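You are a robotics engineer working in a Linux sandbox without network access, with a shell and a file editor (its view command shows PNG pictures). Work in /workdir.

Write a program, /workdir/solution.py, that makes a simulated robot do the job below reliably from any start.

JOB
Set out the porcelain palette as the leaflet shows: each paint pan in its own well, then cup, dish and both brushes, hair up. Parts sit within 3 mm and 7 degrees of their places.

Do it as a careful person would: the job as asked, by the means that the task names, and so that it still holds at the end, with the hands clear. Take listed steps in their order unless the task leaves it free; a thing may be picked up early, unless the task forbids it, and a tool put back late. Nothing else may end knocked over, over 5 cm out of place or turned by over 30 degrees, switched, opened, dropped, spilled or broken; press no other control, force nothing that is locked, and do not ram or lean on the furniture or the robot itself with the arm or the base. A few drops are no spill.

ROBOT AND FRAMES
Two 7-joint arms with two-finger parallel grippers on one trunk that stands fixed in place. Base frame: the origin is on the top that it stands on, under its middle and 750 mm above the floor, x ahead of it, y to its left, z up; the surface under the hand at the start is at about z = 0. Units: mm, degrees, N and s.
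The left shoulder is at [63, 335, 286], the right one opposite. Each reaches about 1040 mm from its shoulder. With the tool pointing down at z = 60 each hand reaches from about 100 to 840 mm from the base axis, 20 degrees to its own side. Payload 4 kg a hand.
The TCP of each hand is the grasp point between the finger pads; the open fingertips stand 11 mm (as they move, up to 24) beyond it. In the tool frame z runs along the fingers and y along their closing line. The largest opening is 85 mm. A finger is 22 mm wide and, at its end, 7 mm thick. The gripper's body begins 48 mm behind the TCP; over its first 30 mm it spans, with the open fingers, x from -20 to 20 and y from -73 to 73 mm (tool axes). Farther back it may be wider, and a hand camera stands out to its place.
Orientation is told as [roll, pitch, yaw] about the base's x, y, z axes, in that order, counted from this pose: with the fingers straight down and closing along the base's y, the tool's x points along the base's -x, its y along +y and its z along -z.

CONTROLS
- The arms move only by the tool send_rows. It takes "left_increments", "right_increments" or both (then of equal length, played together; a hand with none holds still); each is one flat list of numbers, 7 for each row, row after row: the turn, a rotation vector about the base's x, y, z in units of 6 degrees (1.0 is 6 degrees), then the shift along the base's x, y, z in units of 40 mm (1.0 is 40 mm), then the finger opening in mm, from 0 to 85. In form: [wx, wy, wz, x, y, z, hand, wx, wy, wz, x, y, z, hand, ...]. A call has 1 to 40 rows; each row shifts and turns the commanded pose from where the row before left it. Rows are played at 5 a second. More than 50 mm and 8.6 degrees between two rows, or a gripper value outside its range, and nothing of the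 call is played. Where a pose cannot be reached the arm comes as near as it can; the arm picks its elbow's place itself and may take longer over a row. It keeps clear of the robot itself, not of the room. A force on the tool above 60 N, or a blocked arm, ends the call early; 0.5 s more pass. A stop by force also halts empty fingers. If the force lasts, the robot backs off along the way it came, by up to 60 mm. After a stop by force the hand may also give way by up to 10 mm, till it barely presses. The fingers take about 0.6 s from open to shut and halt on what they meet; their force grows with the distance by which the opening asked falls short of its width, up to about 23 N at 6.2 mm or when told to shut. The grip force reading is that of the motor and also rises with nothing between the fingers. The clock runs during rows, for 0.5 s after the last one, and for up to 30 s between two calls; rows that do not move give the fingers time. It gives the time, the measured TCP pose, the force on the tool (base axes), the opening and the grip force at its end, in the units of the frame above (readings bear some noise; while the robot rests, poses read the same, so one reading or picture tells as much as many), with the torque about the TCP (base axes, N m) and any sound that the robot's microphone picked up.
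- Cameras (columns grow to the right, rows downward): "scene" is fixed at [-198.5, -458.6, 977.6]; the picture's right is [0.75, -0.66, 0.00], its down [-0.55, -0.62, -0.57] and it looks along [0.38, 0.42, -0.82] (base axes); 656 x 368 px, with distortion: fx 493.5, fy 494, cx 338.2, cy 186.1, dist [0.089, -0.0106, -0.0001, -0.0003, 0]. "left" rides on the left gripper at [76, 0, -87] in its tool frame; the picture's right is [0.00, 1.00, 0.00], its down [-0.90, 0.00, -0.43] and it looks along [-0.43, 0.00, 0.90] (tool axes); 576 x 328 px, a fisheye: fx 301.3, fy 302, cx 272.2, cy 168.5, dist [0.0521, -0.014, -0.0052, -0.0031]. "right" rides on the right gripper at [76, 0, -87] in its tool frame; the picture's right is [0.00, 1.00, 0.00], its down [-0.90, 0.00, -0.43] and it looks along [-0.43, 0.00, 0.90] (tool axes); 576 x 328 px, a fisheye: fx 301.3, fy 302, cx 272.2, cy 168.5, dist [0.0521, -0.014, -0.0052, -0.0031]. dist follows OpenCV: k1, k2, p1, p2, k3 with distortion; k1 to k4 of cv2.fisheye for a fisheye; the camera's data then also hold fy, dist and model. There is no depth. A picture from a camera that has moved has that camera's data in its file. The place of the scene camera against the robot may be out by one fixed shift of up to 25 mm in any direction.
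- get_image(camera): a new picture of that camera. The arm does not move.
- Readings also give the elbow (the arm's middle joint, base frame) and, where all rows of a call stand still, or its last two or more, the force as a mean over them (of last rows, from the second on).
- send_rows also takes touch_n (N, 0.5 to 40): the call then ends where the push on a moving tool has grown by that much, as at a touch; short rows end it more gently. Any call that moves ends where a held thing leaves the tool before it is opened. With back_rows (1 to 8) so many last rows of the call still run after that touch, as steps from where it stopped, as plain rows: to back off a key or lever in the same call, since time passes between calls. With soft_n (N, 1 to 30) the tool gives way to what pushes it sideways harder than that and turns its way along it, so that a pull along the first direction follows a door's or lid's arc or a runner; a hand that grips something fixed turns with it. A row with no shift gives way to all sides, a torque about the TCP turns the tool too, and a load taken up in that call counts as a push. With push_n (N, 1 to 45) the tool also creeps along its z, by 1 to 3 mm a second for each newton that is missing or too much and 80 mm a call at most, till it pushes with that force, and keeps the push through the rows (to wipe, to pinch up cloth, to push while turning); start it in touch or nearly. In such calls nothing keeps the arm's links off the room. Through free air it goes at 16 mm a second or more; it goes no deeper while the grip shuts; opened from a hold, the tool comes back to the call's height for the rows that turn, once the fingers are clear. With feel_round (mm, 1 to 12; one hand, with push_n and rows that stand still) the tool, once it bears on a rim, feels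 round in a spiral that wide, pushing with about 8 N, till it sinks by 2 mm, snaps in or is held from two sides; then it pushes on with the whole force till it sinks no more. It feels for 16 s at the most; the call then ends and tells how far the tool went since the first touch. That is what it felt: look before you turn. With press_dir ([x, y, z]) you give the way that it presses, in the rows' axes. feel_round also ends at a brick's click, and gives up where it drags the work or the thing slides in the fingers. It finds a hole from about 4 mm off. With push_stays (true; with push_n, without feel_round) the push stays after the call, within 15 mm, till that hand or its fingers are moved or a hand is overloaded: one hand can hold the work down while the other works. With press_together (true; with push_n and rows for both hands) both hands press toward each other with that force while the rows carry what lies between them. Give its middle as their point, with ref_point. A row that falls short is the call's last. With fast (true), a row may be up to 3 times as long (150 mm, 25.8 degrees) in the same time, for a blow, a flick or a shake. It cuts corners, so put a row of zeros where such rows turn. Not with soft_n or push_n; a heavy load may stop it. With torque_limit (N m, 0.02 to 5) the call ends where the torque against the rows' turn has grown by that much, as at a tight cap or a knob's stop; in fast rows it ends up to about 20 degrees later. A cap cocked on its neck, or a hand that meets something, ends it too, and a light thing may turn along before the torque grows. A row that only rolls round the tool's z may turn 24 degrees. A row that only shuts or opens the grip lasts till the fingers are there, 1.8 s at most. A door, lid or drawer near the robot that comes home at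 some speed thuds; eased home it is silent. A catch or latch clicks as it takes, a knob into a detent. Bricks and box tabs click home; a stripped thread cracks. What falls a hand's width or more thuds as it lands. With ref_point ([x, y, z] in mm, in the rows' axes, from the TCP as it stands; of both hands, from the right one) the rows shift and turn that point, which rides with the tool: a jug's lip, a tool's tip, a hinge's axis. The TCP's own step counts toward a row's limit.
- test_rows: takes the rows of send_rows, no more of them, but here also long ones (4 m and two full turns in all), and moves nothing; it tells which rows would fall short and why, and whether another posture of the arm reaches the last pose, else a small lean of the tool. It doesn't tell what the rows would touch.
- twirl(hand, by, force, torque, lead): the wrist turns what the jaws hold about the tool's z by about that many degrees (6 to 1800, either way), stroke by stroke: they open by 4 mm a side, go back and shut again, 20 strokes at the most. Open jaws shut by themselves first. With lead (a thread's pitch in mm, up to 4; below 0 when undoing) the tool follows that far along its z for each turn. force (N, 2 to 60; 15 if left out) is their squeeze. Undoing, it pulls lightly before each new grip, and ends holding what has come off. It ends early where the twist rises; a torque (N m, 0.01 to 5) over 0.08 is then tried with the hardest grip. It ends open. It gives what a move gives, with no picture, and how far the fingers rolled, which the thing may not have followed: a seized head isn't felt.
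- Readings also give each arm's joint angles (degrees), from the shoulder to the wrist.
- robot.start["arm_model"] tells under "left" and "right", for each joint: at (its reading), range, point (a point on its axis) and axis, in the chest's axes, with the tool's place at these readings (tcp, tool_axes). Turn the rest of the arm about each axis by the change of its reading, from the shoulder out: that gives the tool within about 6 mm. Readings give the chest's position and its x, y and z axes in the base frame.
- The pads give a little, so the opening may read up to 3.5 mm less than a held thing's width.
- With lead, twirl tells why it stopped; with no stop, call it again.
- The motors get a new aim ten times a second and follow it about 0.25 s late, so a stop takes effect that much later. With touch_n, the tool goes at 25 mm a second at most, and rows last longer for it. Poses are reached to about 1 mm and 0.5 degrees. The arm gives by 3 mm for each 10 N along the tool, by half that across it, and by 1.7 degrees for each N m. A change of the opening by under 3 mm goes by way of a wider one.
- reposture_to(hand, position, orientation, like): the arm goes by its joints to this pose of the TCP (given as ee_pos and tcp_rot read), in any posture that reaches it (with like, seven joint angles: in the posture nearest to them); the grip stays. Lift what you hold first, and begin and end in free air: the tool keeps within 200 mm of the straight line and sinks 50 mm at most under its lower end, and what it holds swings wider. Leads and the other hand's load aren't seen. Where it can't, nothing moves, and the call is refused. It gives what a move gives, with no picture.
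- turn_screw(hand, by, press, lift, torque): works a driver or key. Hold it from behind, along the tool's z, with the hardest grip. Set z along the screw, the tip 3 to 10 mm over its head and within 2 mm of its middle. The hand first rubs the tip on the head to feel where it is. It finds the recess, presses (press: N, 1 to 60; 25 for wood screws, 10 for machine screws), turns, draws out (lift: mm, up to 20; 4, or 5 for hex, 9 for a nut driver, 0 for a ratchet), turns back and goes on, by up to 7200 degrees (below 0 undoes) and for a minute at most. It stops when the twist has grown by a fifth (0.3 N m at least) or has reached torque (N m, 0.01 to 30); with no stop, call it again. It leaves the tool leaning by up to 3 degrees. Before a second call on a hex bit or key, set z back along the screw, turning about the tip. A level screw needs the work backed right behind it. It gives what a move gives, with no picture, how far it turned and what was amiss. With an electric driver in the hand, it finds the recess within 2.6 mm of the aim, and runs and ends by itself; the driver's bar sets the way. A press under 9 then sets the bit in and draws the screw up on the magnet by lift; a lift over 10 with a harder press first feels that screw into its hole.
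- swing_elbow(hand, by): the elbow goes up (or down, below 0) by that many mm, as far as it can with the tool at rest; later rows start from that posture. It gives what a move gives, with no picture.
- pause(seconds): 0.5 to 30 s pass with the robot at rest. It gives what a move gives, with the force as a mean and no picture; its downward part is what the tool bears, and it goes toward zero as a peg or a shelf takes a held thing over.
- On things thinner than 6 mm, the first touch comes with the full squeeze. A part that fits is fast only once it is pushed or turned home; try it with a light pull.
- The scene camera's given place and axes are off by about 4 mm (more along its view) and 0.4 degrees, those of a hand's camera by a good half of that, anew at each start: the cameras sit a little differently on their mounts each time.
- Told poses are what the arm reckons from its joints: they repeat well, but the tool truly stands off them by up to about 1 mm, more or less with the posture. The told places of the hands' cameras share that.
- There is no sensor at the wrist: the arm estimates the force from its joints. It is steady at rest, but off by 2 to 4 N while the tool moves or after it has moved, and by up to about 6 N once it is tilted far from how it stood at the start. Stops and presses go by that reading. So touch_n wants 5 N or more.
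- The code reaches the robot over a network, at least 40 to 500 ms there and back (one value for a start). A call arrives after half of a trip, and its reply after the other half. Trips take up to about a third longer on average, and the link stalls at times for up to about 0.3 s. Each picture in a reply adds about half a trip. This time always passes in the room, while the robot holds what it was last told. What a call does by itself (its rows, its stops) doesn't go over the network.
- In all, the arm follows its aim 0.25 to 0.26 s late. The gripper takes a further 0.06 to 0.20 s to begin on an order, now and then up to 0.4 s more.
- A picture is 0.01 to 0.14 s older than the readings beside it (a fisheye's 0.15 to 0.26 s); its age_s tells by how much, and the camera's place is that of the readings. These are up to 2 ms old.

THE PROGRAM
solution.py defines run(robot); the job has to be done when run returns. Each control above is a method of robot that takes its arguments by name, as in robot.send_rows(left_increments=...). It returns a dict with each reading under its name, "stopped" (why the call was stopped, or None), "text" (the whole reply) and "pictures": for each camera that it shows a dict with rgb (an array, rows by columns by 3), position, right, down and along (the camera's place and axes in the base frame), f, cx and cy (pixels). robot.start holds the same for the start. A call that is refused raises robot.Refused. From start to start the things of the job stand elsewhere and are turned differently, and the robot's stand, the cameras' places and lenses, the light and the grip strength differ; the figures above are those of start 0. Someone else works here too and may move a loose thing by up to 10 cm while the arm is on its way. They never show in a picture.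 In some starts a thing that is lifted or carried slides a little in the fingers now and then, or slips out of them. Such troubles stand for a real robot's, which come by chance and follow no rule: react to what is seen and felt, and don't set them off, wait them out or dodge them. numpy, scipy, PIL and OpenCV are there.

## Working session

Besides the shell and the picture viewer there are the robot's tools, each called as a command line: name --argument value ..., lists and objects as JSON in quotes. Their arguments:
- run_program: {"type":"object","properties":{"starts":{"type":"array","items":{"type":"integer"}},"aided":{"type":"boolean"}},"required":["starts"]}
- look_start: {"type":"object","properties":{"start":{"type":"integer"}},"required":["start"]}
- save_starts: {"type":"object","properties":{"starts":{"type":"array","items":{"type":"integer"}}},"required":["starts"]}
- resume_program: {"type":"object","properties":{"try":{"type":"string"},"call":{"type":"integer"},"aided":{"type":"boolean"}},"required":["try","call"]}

Start 0 reads:
time_s: 0.0
left_ee_pos: [543.0, 8.7, 316.6]
left_tcp_rot: [-0.2, 0.2, 0.1]
left_contact_force: [0.0, 0.0, 0.0]
left_ft_torque: [0.0, 0.0, 0.0]
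left_grip_width: 85.2
left_gripper_force: 0.1
left_joint angles: [31.8, 39.4, -4.0, 48.0, 2.2, 92.7, 145.1]
left_elbow: [289.9, 194.2, 611.0]
right_ee_pos: [440.9, -409.8, 327.6]
right_tcp_rot: [0.0, 0.0, 0.1]
right_contact_force: [0.0, 0.0, 0.0]
right_ft_torque: [0.0, 0.0, 0.0]
right_grip_width: 85.2
right_gripper_force: 0.1
right_joint angles: [38.7, 18.3, 69.0, 91.8, -17.2, 81.8, -148.0]
right_elbow: [174.2, -251.0, 683.0]
chest position: [0.2, -0.1, 285.8]
chest axes: [[1.0, 0.0004, 0.0], [-0.0004, 1.0, 0.0], [0.0, 0.0, 1.0]]
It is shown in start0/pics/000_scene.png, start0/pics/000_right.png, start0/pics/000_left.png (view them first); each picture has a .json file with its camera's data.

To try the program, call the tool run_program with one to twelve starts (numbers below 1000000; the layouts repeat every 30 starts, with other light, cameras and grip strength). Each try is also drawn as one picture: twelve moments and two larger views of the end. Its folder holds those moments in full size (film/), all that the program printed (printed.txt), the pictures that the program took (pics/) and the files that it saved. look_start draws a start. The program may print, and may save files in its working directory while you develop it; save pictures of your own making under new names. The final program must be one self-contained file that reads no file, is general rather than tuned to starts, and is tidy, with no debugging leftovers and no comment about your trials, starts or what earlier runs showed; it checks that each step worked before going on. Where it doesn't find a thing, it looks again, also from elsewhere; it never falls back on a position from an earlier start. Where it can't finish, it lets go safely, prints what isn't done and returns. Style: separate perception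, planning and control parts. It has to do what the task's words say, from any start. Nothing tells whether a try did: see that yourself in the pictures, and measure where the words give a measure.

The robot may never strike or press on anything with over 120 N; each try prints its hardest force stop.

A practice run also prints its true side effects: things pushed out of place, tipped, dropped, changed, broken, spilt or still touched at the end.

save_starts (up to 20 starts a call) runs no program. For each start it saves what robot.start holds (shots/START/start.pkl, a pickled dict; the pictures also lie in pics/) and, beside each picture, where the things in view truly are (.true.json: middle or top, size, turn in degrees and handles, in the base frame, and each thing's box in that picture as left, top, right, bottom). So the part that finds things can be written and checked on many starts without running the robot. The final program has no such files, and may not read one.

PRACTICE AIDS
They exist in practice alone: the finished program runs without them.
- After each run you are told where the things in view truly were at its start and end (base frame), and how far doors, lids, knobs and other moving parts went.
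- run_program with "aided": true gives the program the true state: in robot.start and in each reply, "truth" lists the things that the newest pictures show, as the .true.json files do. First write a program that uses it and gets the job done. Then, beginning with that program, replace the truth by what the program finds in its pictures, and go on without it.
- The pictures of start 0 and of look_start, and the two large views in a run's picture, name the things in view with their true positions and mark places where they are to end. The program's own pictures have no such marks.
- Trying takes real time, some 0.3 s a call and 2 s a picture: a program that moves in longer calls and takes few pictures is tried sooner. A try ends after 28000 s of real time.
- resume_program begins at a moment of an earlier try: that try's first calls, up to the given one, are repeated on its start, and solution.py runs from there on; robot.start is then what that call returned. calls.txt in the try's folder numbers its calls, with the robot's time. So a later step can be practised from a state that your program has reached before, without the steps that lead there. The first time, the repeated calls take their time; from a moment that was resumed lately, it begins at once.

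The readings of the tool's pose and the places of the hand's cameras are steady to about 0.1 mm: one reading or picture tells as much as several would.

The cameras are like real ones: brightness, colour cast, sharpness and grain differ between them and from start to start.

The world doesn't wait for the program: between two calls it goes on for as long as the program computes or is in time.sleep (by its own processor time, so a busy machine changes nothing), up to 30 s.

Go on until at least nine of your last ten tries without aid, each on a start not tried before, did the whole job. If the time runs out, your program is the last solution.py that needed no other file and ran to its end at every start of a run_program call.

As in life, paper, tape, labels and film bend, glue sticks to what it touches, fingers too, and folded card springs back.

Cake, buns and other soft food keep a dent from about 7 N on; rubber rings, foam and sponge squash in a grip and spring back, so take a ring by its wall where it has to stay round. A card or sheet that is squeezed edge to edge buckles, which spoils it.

```bash
cd /workdir; ls -laR . | head -50; for f in start0/pics/*.json; do echo $f; cat $f; echo; done; nproc; python3 -c "import cv2, scipy, numpy; print(cv2.__version__, scipy.__version__, numpy.__version__)"; python3 --version
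```

```text
.:
total 16
drwxr-xr-x  4 agent agent 4096 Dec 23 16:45 .
drwxr-xr-x 22 root  root  4096 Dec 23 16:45 ..
drwxr-xr-x  2 agent agent 4096 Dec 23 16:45 pics
drwxr-xr-x  3 agent agent 4096 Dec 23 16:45 start0

./pics:
total 8
drwxr-xr-x 2 agent agent 4096 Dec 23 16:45 .
drwxr-xr-x 4 agent agent 4096 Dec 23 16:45 ..

./start0:
total 12
drwxr-xr-x 3 agent agent 4096 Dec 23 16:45 .
drwxr-xr-x 4 agent agent 4096 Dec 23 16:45 ..
drwxr-xr-x 2 agent agent 4096 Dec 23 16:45 pics

./start0/pics:
total 928
drwxr-xr-x 2 agent agent   4096 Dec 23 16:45 .
drwxr-xr-x 3 agent agent   4096 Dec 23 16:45 ..
-rw-r--r-- 1 agent agent    268 Jan  1  1970 000_left.json
-rw-r--r-- 1 agent agent 316257 Jan  1  1970 000_left.png
-rw-r--r-- 1 agent agent    271 Jan  1  1970 000_right.json
-rw-r--r-- 1 agent agent 246239 Jan  1  1970 000_right.png
-rw-r--r-- 1 agent agent    276 Jan  1  1970 000_scene.json
-rw-r--r-- 1 agent agent 357723 Jan  1  1970 000_scene.png
start0/pics/000_left.json
{"position": [466.8, 9.2, 403.4], "right": [-0.0014, 1.0, -0.0043], "down": [0.9042, 0.0031, 0.427], "along": [0.4271, -0.0034, -0.9042], "f": 301.3, "cx": 272.2, "cy": 168.5, "fy": 302.0, "dist": [0.0521, -0.014, -0.0052, -0.0031], "model": "fisheye", "age_s": 0.188}
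start0/pics/000_right.json
{"position": [366.6, -410.2, 413.8], "right": [-0.0011, 1.0, -0.001], "down": [0.9028, 0.0014, 0.4301], "along": [0.4301, -0.0005, -0.9028], "f": 301.3, "cx": 272.2, "cy": 168.5, "fy": 302.0, "dist": [0.0521, -0.014, -0.0052, -0.0031], "model": "fisheye", "age_s": 0.214}
start0/pics/000_scene.json
{"position": [-198.5, -458.6, 977.6], "right": [0.7475, -0.6643, 0.0], "down": [-0.5472, -0.6158, -0.5669], "along": [0.3766, 0.4237, -0.8238], "f": 493.5, "cx": 338.2, "cy": 186.1, "fy": 494.0, "dist": [0.089, -0.0106, -0.0001, -0.0003, 0], "model": "radial", "age_s": 0.096}
2
4.12.0 1.16.1 2.3.5
Python 3.13.15
```

View /workdir/start0/pics/000_scene.png

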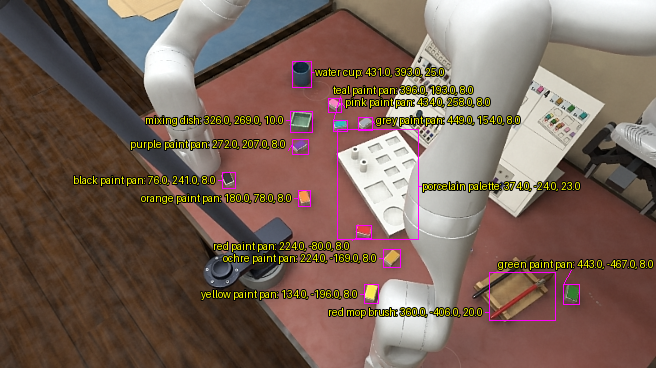

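View /workdir/start0/pics/000_left.png

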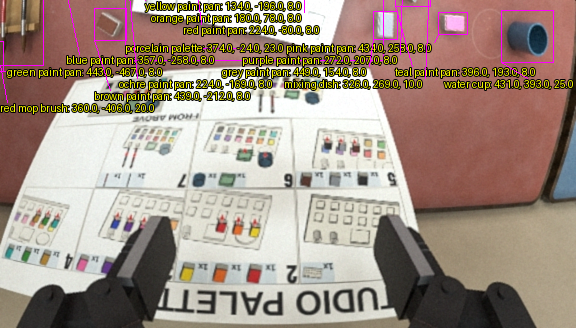

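View /workdir/start0/pics/000_right.png

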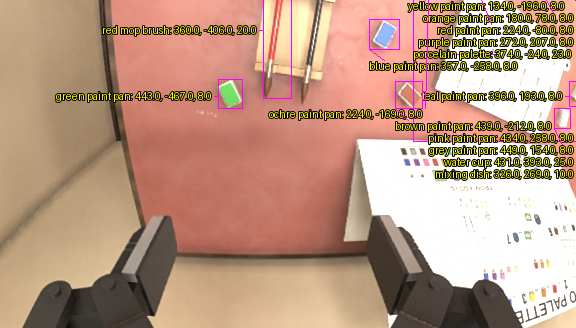

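save_starts --starts '[0,1,2,3,4,5,6,7,8,9,10,11,12,13,14,15,16,17,18,19]'

```text
shots/0: start.pkl, pics/000_scene.true.json, pics/000_right.true.json, pics/000_left.true.json
shots/1: start.pkl, pics/000_scene.true.json, pics/000_right.true.json, pics/000_left.true.json
shots/2: start.pkl, pics/000_scene.true.json, pics/000_right.true.json, pics/000_left.true.json
shots/3: start.pkl, pics/000_scene.true.json, pics/000_right.true.json, pics/000_left.true.json
shots/4: start.pkl, pics/000_scene.true.json, pics/000_right.true.json, pics/000_left.true.json
shots/5: start.pkl, pics/000_scene.true.json, pics/000_right.true.json, pics/000_left.true.json
shots/6: start.pkl, pics/000_scene.true.json, pics/000_right.true.json, pics/000_left.true.json
shots/7: start.pkl, pics/000_scene.true.json, pics/000_right.true.json, pics/000_left.true.json
shots/8: start.pkl, pics/000_scene.true.json, pics/000_right.true.json, pics/000_left.true.json
shots/9: start.pkl, pics/000_scene.true.json, pics/000_right.true.json, pics/000_left.true.json
shots/10: start.pkl, pics/000_scene.true.json, pics/000_right.true.json, pics/000_left.true.json
shots/11: start.pkl, pics/000_scene.true.json, pics/000_right.true.json, pics/000_left.true.json
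shots/12: start.pkl, pics/000_scene.true.json, pics/000_right.true.json, pics/000_left.true.json
shots/13: start.pkl, pics/000_scene.true.json, pics/000_right.true.json, pics/000_left.true.json
shots/14: start.pkl, pics/000_scene.true.json, pics/000_right.true.json, pics/000_left.true.json
shots/15: start.pkl, pics/000_scene.true.json, pics/000_right.true.json, pics/000_left.true.json
shots/16: start.pkl, pics/000_scene.true.json, pics/000_right.true.json, pics/000_left.true.json
shots/17: start.pkl, pics/000_scene.true.json, pics/000_right.true.json, pics/000_left.true.json
shots/18: start.pkl, pics/000_scene.true.json, pics/000_right.true.json, pics/000_left.true.json
shots/19: start.pkl, pics/000_scene.true.json, pics/000_right.true.json, pics/000_left.true.json
```

save_starts --starts '[20,21,22,23,24,25,26,27,28,29]'

```text
shots/20: start.pkl, pics/000_scene.true.json, pics/000_right.true.json, pics/000_left.true.json
shots/21: start.pkl, pics/000_scene.true.json, pics/000_right.true.json, pics/000_left.true.json
shots/22: start.pkl, pics/000_scene.true.json, pics/000_right.true.json, pics/000_left.true.json
shots/23: start.pkl, pics/000_scene.true.json, pics/000_right.true.json, pics/000_left.true.json
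shots/24: start.pkl, pics/000_scene.true.json, pics/000_right.true.json, pics/000_left.true.json
shots/25: start.pkl, pics/000_scene.true.json, pics/000_right.true.json, pics/000_left.true.json
shots/26: start.pkl, pics/000_scene.true.json, pics/000_right.true.json, pics/000_left.true.json
shots/27: start.pkl, pics/000_scene.true.json, pics/000_right.true.json, pics/000_left.true.json
shots/28: start.pkl, pics/000_scene.true.json, pics/000_right.true.json, pics/000_left.true.json
shots/29: start.pkl, pics/000_scene.true.json, pics/000_right.true.json, pics/000_left.true.json
```

```bash
cd /workdir; ls -R shots/0; cat shots/0/pics/000_scene.true.json; echo; python3 -c "
import pickle
s=pickle.load(open('shots/0/start.pkl','rb'))
for k,v in s.items():
    if k=='pictures':
        for c,p in v.items(): print(c,{kk:(vv if kk!='rgb' else vv.shape) for kk,vv in p.items()})
    else: print(k,':',v)
"
```

```text
shots/0:
pics
start.pkl

shots/0/pics:
000_left.json
000_left.png
000_left.true.json
000_right.json
000_right.png
000_right.true.json
000_scene.json
000_scene.png
000_scene.true.json
{"time_s": 0.0, "things": [{"name": "porcelain palette", "centre": [374.0, -24.0, 23.0], "size": [260.0, 175.0, 46.0], "yaw": 75.0, "tilt": 0, "foot_top_z": [0.0, 46.0], "box": [337, 129, 418, 239]}, {"name": "yellow paint pan", "centre": [134.0, -196.0, 8.0], "size": [21.0, 32.0, 16.0], "yaw": -58.0, "tilt": 0, "foot_top_z": [0.0, 16.0], "box": [364, 284, 378, 303]}, {"name": "orange paint pan", "centre": [180.0, 78.0, 8.0], "size": [21.0, 32.0, 16.0], "yaw": 158.0, "tilt": 0, "foot_top_z": [0.0, 16.0], "box": [298, 190, 310, 206]}, {"name": "red paint pan", "centre": [224.0, -80.0, 8.0], "size": [21.0, 32.0, 16.0], "yaw": 33.0, "tilt": 0, "foot_top_z": [0.0, 16.0], "box": [356, 225, 371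, 238]}, {"name": "pink paint pan", "centre": [434.0, 258.0, 8.0], "size": [21.0, 32.0, 16.0], "yaw": 6.0, "tilt": 0, "foot_top_z": [0.0, 16.0], "box": [328, 98, 341, 112]}, {"name": "purple paint pan", "centre": [272.0, 207.0, 8.0], "size": [21.0, 32.0, 16.0], "yaw": -92.0, "tilt": 0, "foot_top_z": [0.0, 16.0], "box": [292, 139, 308, 154]}, {"name": "blue paint pan", "centre": [357.0, -258.0, 8.0], "size": [21.0, 32.0, 16.0], "yaw": -115.0, "tilt": 0, "foot_top_z": [0.0, 16.0]}, {"name": "teal paint pan", "centre": [396.0, 193.0, 8.0], "size": [21.0, 32.0, 16.0], "yaw": 62.0, "tilt": 0, "foot_top_z": [0.0, 16.0], "box": [333, 120, 347, 131]}, {"name": "green paint pan", "centre": [443.0, -467.0, 8.0], "size": [21.0, 32.0, 16.0], "yaw": 114.0, "tilt": 0, "foot_top_z": [0.0, 16.0], "box": [563, 284, 579, 304]}, {"name": "ochre paint pan", "centre": [224.0, -169.0, 8.0], "size": [21.0, 32.0, 16.0], "yaw": 96.0, "tilt": 0, "foot_top_z": [0.0, 16.0], "box": [383, 249, 400, 267]}, {"name": "brown paint pan", "centre": [439.0, -212.0, 8.0], "size": [21.0, 32.0, 16.0], "yaw": 144.0, "tilt": 0, "foot_top_z": [0.0, 16.0]}, {"name": "grey paint pan", "centre": [449.0, 154.0, 8.0], "size": [21.0, 32.0, 16.0], "yaw": 91.0, "tilt": 0, "foot_top_z": [0.0, 16.0], "box": [358, 117, 372, 130]}, {"name": "black paint pan", "centre": [76.0, 241.0, 8.0], "size": [21.0, 32.0, 16.0], "yaw": -14.0, "tilt": 0, "foot_top_z": [0.0, 16.0], "box": [222, 172, 235, 188]}, {"name": "water cup", "centre": [431.0, 393.0, 25.0], "size": [50.0, 50.0, 50.0], "yaw": 83.0, "tilt": 0, "foot_top_z": [0.0, 50.0], "box": [292, 61, 311, 87]}, {"name": "mixing dish", "centre": [326.0, 269.0, 10.0], "size": [50.0, 50.0, 20.0], "yaw": 39.0, "tilt": 0, "foot_top_z": [0.0, 20.0], "box": [290, 111, 312, 132]}, {"name":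 "red mop brush", "centre": [360.0, -406.0, 20.0], "size": [11.0, 11.0, 178.0], "yaw": -98.0, "tilt": 90, "foot_top_z": [14.0, 26.0], "box": [489, 272, 555, 320]}]}
stopped : None
text : time_s: 0.0
left_ee_pos: [543.0, 8.7, 316.6]
left_tcp_rot: [-0.2, 0.2, 0.1]
left_contact_force: [0.0, 0.0, 0.0]
left_ft_torque: [0.0, 0.0, 0.0]
left_grip_width: 85.2
left_gripper_force: 0.1
left_joint angles: [31.8, 39.4, -4.0, 48.0, 2.2, 92.7, 145.1]
left_elbow: [289.9, 194.2, 611.0]
right_ee_pos: [440.9, -409.8, 327.6]
right_tcp_rot: [0.0, 0.0, 0.1]
right_contact_force: [0.0, 0.0, 0.0]
right_ft_torque: [0.0, 0.0, 0.0]
right_grip_width: 85.2
right_gripper_force: 0.1
right_joint angles: [38.7, 18.3, 69.0, 91.8, -17.2, 81.8, -148.0]
right_elbow: [174.2, -251.0, 683.0]
chest position: [0.2, -0.1, 285.8]
chest axes: [[1.0, 0.0004, 0.0], [-0.0004, 1.0, 0.0], [0.0, 0.0, 1.0]]
time_s : 0.0
left_ee_pos : [543.0, 8.7, 316.6]
left_tcp_rot : [-0.2, 0.2, 0.1]
left_contact_force : [0.0, 0.0, 0.0]
left_ft_torque : [0.0, 0.0, 0.0]
left_grip_width : 85.2
left_gripper_force : 0.1
left_joint angles : [31.8, 39.4, -4.0, 48.0, 2.2, 92.7, 145.1]
left_elbow : [289.9, 194.2, 611.0]
right_ee_pos : [440.9, -409.8, 327.6]
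right_tcp_rot : [0.0, 0.0, 0.1]
right_contact_force : [0.0, 0.0, 0.0]
right_ft_torque : [0.0, 0.0, 0.0]
right_grip_width : 85.2
right_gripper_force : 0.1
right_joint angles : [38.7, 18.3, 69.0, 91.8, -17.2, 81.8, -148.0]
right_elbow : [174.2, -251.0, 683.0]
chest position : [0.2, -0.1, 285.8]
chest axes : [[1.0, 0.0004, 0.0], [-0.0004, 1.0, 0.0], [0.0, 0.0, 1.0]]
scene {'position': array([-198.5, -458.6,  977.6]), 'right': array([ 0.7475, -0.6643,  0.    ]), 'down': array([-0.5472, -0.6158, -0.5669]), 'along': array([ 0.3766,  0.4237, -0.8238]), 'f': 493.5, 'cx': 338.2, 'cy': 186.1, 'fy': 494.0, 'dist': array([ 0.089 , -0.0106, -0.0001, -0.0003,  0.    ]), 'model': 'radial', 'age_s': 0.096, 'rgb': (368, 656, 3)}
right {'position': array([ 366.6, -410.2,  413.8]), 'right': array([-0.0011,  1.    , -0.001 ]), 'down': array([0.9028, 0.0014, 0.4301]), 'along': array([ 4.301e-01, -5.000e-04, -9.028e-01]), 'f': 301.3, 'cx': 272.2, 'cy': 168.5, 'fy': 302.0, 'dist': array([ 0.0521, -0.014 , -0.0052, -0.0031]), 'model': 'fisheye', 'age_s': 0.214, 'rgb': (328, 576, 3)}
left {'position': array([466.8,   9.2, 403.4]), 'right': array([-0.0014,  1.    , -0.0043]), 'down': array([0.9042, 0.0031, 0.427 ]), 'along': array([ 0.4271, -0.0034, -0.9042]), 'f': 301.3, 'cx': 272.2, 'cy': 168.5, 'fy': 302.0, 'dist': array([ 0.0521, -0.014 , -0.0052, -0.0031]), 'model': 'fisheye', 'age_s': 0.188, 'rgb': (328, 576, 3)}
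arm_model : {'left': {'at': [31.79, 39.41, -3.96, 48.0, 2.25, 92.69, 145.14], 'range': [[-175.0, 175.0], [-126.0, 126.0], [-175.0, 175.0], [2.0, 145.0], [-175.0, 175.0], [-117.0, 117.0], [-175.0, 175.0]], 'point': [[60.0, 330.0, -128.3], [62.8, 334.6, 0.0], [179.7, 269.6, 162.6], [289.6, 194.0, 325.4], [457.1, 70.2, 335.3], [544.0, 9.8, 340.2], [543.3, 9.0, 172.8]], 'axis': [[0.0, 0.0, -1.0], [0.5268, 0.85, 0.0], [0.5397, -0.3345, 0.7726], [0.5708, 0.8199, -0.0438], [0.821, -0.5691, 0.0463], [0.5699, 0.8217, -0.0046], [-0.0031, -0.0034, -1.0]], 'slides': [False, False, False, False, False, False, False], 'tcp': [542.9, 8.6, 30.7], 'tool_axes': [[-1.0, -0.002, 0.0032], [-0.002, 1.0, -0.0034], [-0.0031, -0.0034, -1.0]]}, 'right': {'at': [38.67, 18.31, 69.04, 91.78, -17.21, 81.82, -148.04], 'range': [[-175.0, 175.0], [-126.0, 126.0], [-175.0, 175.0], [2.0, 145.0], [-175.0, 175.0], [-117.0, 117.0], [-175.0, 175.0]], 'point': [[60.0, -330.0, -128.3], [63.4, -334.2, 0.0], [118.9, -297.9, 199.8], [173.5, -251.3, 397.6], [351.7, -354.9, 366.2], [440.9, -410.1, 351.2], [441.0, -410.1, 183.7]], 'axis': [[0.0, 0.0, 1.0], [-0.6249, 0.7807, 0.0], [-0.2453, -0.1963, -0.9494], [0.4687, 0.8332, -0.2934], [-0.8406, 0.5228, 0.1418], [0.528, 0.8492, -0.0006], [-0.0001, 0.0007, 1.0]], 'slides': [False, False, False, False, False, False, False], 'tcp': [441.0, -410.2, 41.7], 'tool_axes': [[-1.0, -0.0015, -0.0001], [-0.0015, 1.0, -0.0007], [0.0001, -0.0007, -1.0]]}}
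```

```bash
cd /workdir; mkdir -p dev view; cat > dev/mont.py <<'E'
import pickle,sys,cv2,numpy as np
def load(i): return pickle.load(open(f'/workdir/shots/{i}/start.pkl','rb'))
if __name__=='__main__':
    for blk in range(0,30,6):
        ims=[load(i)['pictures']['scene']['rgb'][:,:,::-1].copy() for i in range(blk,blk+6)]
        for k,im in enumerate(ims): cv2.putText(im,str(blk+k),(5,25),0,0.9,(0,255,255),2)
        cv2.imwrite(f'view/scene_{blk}.png',np.vstack([np.hstack(ims[j:j+2]) for j in (0,2,4)]))
E
python3 dev/mont.py; python3 - <<'E'
import json
for i in range(30):
    th={}
    for c in ('scene','left','right'):
        for t in json.load(open(f'/workdir/shots/{i}/pics/000_{c}.true.json'))['things']: th[t['name']]=t
    p=th['porcelain palette']
    print(i,len(th),p['centre'],p['yaw'],p['size'],[ (n,t['centre'],t['yaw'],t['size']) for n,t in th.items() if 'pan' not in n and 'palette' not in n])
E
```

```text
0 16 [374.0, -24.0, 23.0] 75.0 [260.0, 175.0, 46.0] [('water cup', [431.0, 393.0, 25.0], 83.0, [50.0, 50.0, 50.0]), ('mixing dish', [326.0, 269.0, 10.0], 39.0, [50.0, 50.0, 20.0]), ('red mop brush', [360.0, -406.0, 20.0], -98.0, [11.0, 11.0, 178.0])]
1 16 [387.0, 159.0, 23.0] 88.0 [260.0, 175.0, 46.0] [('water cup', [585.0, 497.0, 25.0], 74.0, [50.0, 50.0, 50.0]), ('mixing dish', [374.0, 384.0, 10.0], 41.0, [50.0, 50.0, 20.0]), ('red mop brush', [477.0, -236.0, 20.0], -81.0, [11.0, 11.0, 178.0])]
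2 16 [377.0, 69.0, 23.0] -89.0 [260.0, 175.0, 46.0] [('water cup', [408.0, 250.0, 25.0], 112.0, [50.0, 50.0, 50.0]), ('mixing dish', [426.0, 544.0, 10.0], 171.0, [50.0, 50.0, 20.0]), ('red mop brush', [243.0, -321.0, 20.0], -80.0, [11.0, 11.0, 178.0])]
3 16 [388.0, 62.0, 23.0] -91.0 [260.0, 175.0, 46.0] [('water cup', [450.0, 384.0, 25.0], -71.0, [50.0, 50.0, 50.0]), ('mixing dish', [187.0, 217.0, 10.0], -108.0, [50.0, 50.0, 20.0]), ('red mop brush', [262.0, -311.0, 20.0], -95.0, [11.0, 11.0, 178.0])]
4 16 [309.0, -25.0, 23.0] 21.0 [260.0, 175.0, 46.0] [('water cup', [558.0, 301.0, 25.0], 15.0, [50.0, 50.0, 50.0]), ('mixing dish', [306.0, 206.0, 10.0], 64.0, [50.0, 50.0, 20.0]), ('red mop brush', [308.0, -386.0, 20.0], -98.0, [11.0, 11.0, 178.0])]
5 16 [370.0, -140.0, 23.0] -90.0 [260.0, 175.0, 46.0] [('water cup', [136.0, 165.0, 25.0], 163.0, [50.0, 50.0, 50.0]), ('mixing dish', [226.0, 40.0, 10.0], -45.0, [50.0, 50.0, 20.0]), ('red mop brush', [331.0, -525.0, 20.0], -94.0, [11.0, 11.0, 178.0])]
6 16 [292.0, 150.0, 23.0] -79.0 [260.0, 175.0, 46.0] [('water cup', [344.0, 380.0, 25.0], 33.0, [50.0, 50.0, 50.0]), ('mixing dish', [317.0, 553.0, 10.0], 179.0, [50.0, 50.0, 20.0]), ('red mop brush', [280.0, -221.0, 20.0], -63.0, [11.0, 11.0, 178.0])]
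7 16 [381.0, 100.0, 23.0] -10.0 [260.0, 175.0, 46.0] [('water cup', [209.0, 356.0, 25.0], 2.0, [50.0, 50.0, 50.0]), ('mixing dish', [544.0, 334.0, 10.0], -173.0, [50.0, 50.0, 20.0]), ('red mop brush', [298.0, -264.0, 20.0], -86.0, [11.0, 11.0, 178.0])]
8 16 [350.0, 2.0, 23.0] -80.0 [260.0, 175.0, 46.0] [('water cup', [511.0, 347.0, 25.0], 58.0, [50.0, 50.0, 50.0]), ('mixing dish', [262.0, 422.0, 10.0], 109.0, [50.0, 50.0, 20.0]), ('red mop brush', [277.0, -353.0, 20.0], -84.0, [11.0, 11.0, 178.0])]
9 16 [331.0, 35.0, 23.0] -90.0 [260.0, 175.0, 46.0] [('water cup', [365.0, 306.0, 25.0], 32.0, [50.0, 50.0, 50.0]), ('mixing dish', [180.0, 71.0, 10.0], -68.0, [50.0, 50.0, 20.0]), ('red mop brush', [348.0, -357.0, 20.0], -102.0, [11.0, 11.0, 178.0])]
10 16 [381.0, 136.0, 23.0] -175.0 [260.0, 175.0, 46.0] [('water cup', [440.0, 524.0, 25.0], -56.0, [50.0, 50.0, 50.0]), ('mixing dish', [476.0, 337.0, 10.0], 175.0, [50.0, 50.0, 20.0]), ('red mop brush', [487.0, -294.0, 20.0], -70.0, [11.0, 11.0, 178.0])]
11 16 [319.0, 38.0, 23.0] 174.0 [260.0, 175.0, 46.0] [('water cup', [407.0, 498.0, 25.0], 82.0, [50.0, 50.0, 50.0]), ('mixing dish', [157.0, 206.0, 10.0], 124.0, [50.0, 50.0, 20.0]), ('red mop brush', [419.0, -334.0, 20.0], -99.0, [11.0, 11.0, 178.0])]
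12 16 [215.0, 34.0, 23.0] -178.0 [260.0, 175.0, 46.0] [('water cup', [577.0, 328.0, 25.0], 129.0, [50.0, 50.0, 50.0]), ('mixing dish', [389.0, 290.0, 10.0], 113.0, [50.0, 50.0, 20.0]), ('red mop brush', [370.0, -246.0, 20.0], -109.0, [11.0, 11.0, 178.0])]
13 16 [189.0, -160.0, 23.0] 177.0 [260.0, 175.0, 46.0] [('water cup', [344.0, 70.0, 25.0], 159.0, [50.0, 50.0, 50.0]), ('mixing dish', [164.0, 173.0, 10.0], 79.0, [50.0, 50.0, 20.0]), ('red mop brush', [445.0, -497.0, 20.0], -80.0, [11.0, 11.0, 178.0])]
14 16 [387.0, 35.0, 23.0] -114.0 [260.0, 175.0, 46.0] [('water cup', [391.0, 254.0, 25.0], 119.0, [50.0, 50.0, 50.0]), ('mixing dish', [510.0, 309.0, 10.0], 67.0, [50.0, 50.0, 20.0]), ('red mop brush', [250.0, -350.0, 20.0], -69.0, [11.0, 11.0, 178.0])]
15 16 [320.0, 110.0, 23.0] -90.0 [260.0, 175.0, 46.0] [('water cup', [229.0, 368.0, 25.0], -74.0, [50.0, 50.0, 50.0]), ('mixing dish', [361.0, 360.0, 10.0], -115.0, [50.0, 50.0, 20.0]), ('red mop brush', [369.0, -307.0, 20.0], -101.0, [11.0, 11.0, 178.0])]
16 16 [378.0, 60.0, 23.0] -87.0 [260.0, 175.0, 46.0] [('water cup', [304.0, 310.0, 25.0], 172.0, [50.0, 50.0, 50.0]), ('mixing dish', [211.0, 454.0, 10.0], -15.0, [50.0, 50.0, 20.0]), ('red mop brush', [466.0, -332.0, 20.0], -105.0, [11.0, 11.0, 178.0])]
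17 16 [369.0, 10.0, 23.0] -90.0 [260.0, 175.0, 46.0] [('water cup', [114.0, 216.0, 25.0], -87.0, [50.0, 50.0, 50.0]), ('mixing dish', [499.0, 126.0, 10.0], -179.0, [50.0, 50.0, 20.0]), ('red mop brush', [300.0, -373.0, 20.0], -87.0, [11.0, 11.0, 178.0])]
18 16 [383.0, 131.0, 23.0] -92.0 [260.0, 175.0, 46.0] [('water cup', [222.0, 430.0, 25.0], -11.0, [50.0, 50.0, 50.0]), ('mixing dish', [313.0, 410.0, 10.0], -31.0, [50.0, 50.0, 20.0]), ('red mop brush', [370.0, -288.0, 20.0], -69.0, [11.0, 11.0, 178.0])]
19 16 [354.0, -69.0, 23.0] -94.0 [260.0, 175.0, 46.0] [('water cup', [384.0, 379.0, 25.0], 120.0, [50.0, 50.0, 50.0]), ('mixing dish', [110.0, 214.0, 10.0], -8.0, [50.0, 50.0, 20.0]), ('red mop brush', [327.0, -418.0, 20.0], -77.0, [11.0, 11.0, 178.0])]
20 16 [368.0, 8.0, 23.0] -97.0 [260.0, 175.0, 46.0] [('water cup', [151.0, 456.0, 25.0], -9.0, [50.0, 50.0, 50.0]), ('mixing dish', [346.0, 271.0, 10.0], 54.0, [50.0, 50.0, 20.0]), ('red mop brush', [313.0, -299.0, 20.0], -102.0, [11.0, 11.0, 178.0])]
21 16 [412.0, -67.0, 23.0] -90.0 [260.0, 175.0, 46.0] [('water cup', [222.0, 298.0, 25.0], -97.0, [50.0, 50.0, 50.0]), ('mixing dish', [542.0, 246.0, 10.0], -71.0, [50.0, 50.0, 20.0]), ('red mop brush', [341.0, -407.0, 20.0], -100.0, [11.0, 11.0, 178.0])]
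22 16 [374.0, -15.0, 23.0] -96.0 [260.0, 175.0, 46.0] [('water cup', [207.0, 128.0, 25.0], -158.0, [50.0, 50.0, 50.0]), ('mixing dish', [117.0, 189.0, 10.0], 126.0, [50.0, 50.0, 20.0]), ('red mop brush', [299.0, -411.0, 20.0], -56.0, [11.0, 11.0, 178.0])]
23 16 [412.0, 79.0, 23.0] -93.0 [260.0, 175.0, 46.0] [('water cup', [457.0, 437.0, 25.0], -36.0, [50.0, 50.0, 50.0]), ('mixing dish', [300.0, 329.0, 10.0], -4.0, [50.0, 50.0, 20.0]), ('red mop brush', [370.0, -284.0, 20.0], -58.0, [11.0, 11.0, 178.0])]
24 16 [377.0, -92.0, 23.0] 7.0 [260.0, 175.0, 46.0] [('water cup', [323.0, 90.0, 25.0], -157.0, [50.0, 50.0, 50.0]), ('mixing dish', [203.0, 148.0, 10.0], -9.0, [50.0, 50.0, 20.0]), ('red mop brush', [494.0, -399.0, 20.0], -57.0, [11.0, 11.0, 178.0])]
25 16 [340.0, -6.0, 23.0] -84.0 [260.0, 175.0, 46.0] [('water cup', [349.0, 465.0, 25.0], 70.0, [50.0, 50.0, 50.0]), ('mixing dish', [114.0, 126.0, 10.0], 141.0, [50.0, 50.0, 20.0]), ('red mop brush', [335.0, -366.0, 20.0], -88.0, [11.0, 11.0, 178.0])]
26 16 [332.0, -38.0, 23.0] -94.0 [260.0, 175.0, 46.0] [('water cup', [378.0, 255.0, 25.0], -178.0, [50.0, 50.0, 50.0]), ('mixing dish', [488.0, 146.0, 10.0], -88.0, [50.0, 50.0, 20.0]), ('red mop brush', [271.0, -441.0, 20.0], -70.0, [11.0, 11.0, 178.0])]
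27 16 [239.0, 22.0, 23.0] -24.0 [260.0, 175.0, 46.0] [('water cup', [390.0, 349.0, 25.0], -148.0, [50.0, 50.0, 50.0]), ('mixing dish', [519.0, 383.0, 10.0], 34.0, [50.0, 50.0, 20.0]), ('red mop brush', [282.0, -312.0, 20.0], -91.0, [11.0, 11.0, 178.0])]
28 16 [321.0, 170.0, 23.0] -87.0 [260.0, 175.0, 46.0] [('water cup', [480.0, 544.0, 25.0], -157.0, [50.0, 50.0, 50.0]), ('mixing dish', [389.0, 470.0, 10.0], -52.0, [50.0, 50.0, 20.0]), ('red mop brush', [303.0, -221.0, 20.0], -92.0, [11.0, 11.0, 178.0])]
29 16 [284.0, 40.0, 23.0] 98.0 [260.0, 175.0, 46.0] [('water cup', [337.0, 476.0, 25.0], 137.0, [50.0, 50.0, 50.0]), ('mixing dish', [425.0, 268.0, 10.0], 116.0, [50.0, 50.0, 20.0]), ('red mop brush', [322.0, -352.0, 20.0], -83.0, [11.0, 11.0, 178.0]), ('black quill brush', [316.0, -302.0, 20.0], -83.0, [9.0, 9.0, 178.0])]
```

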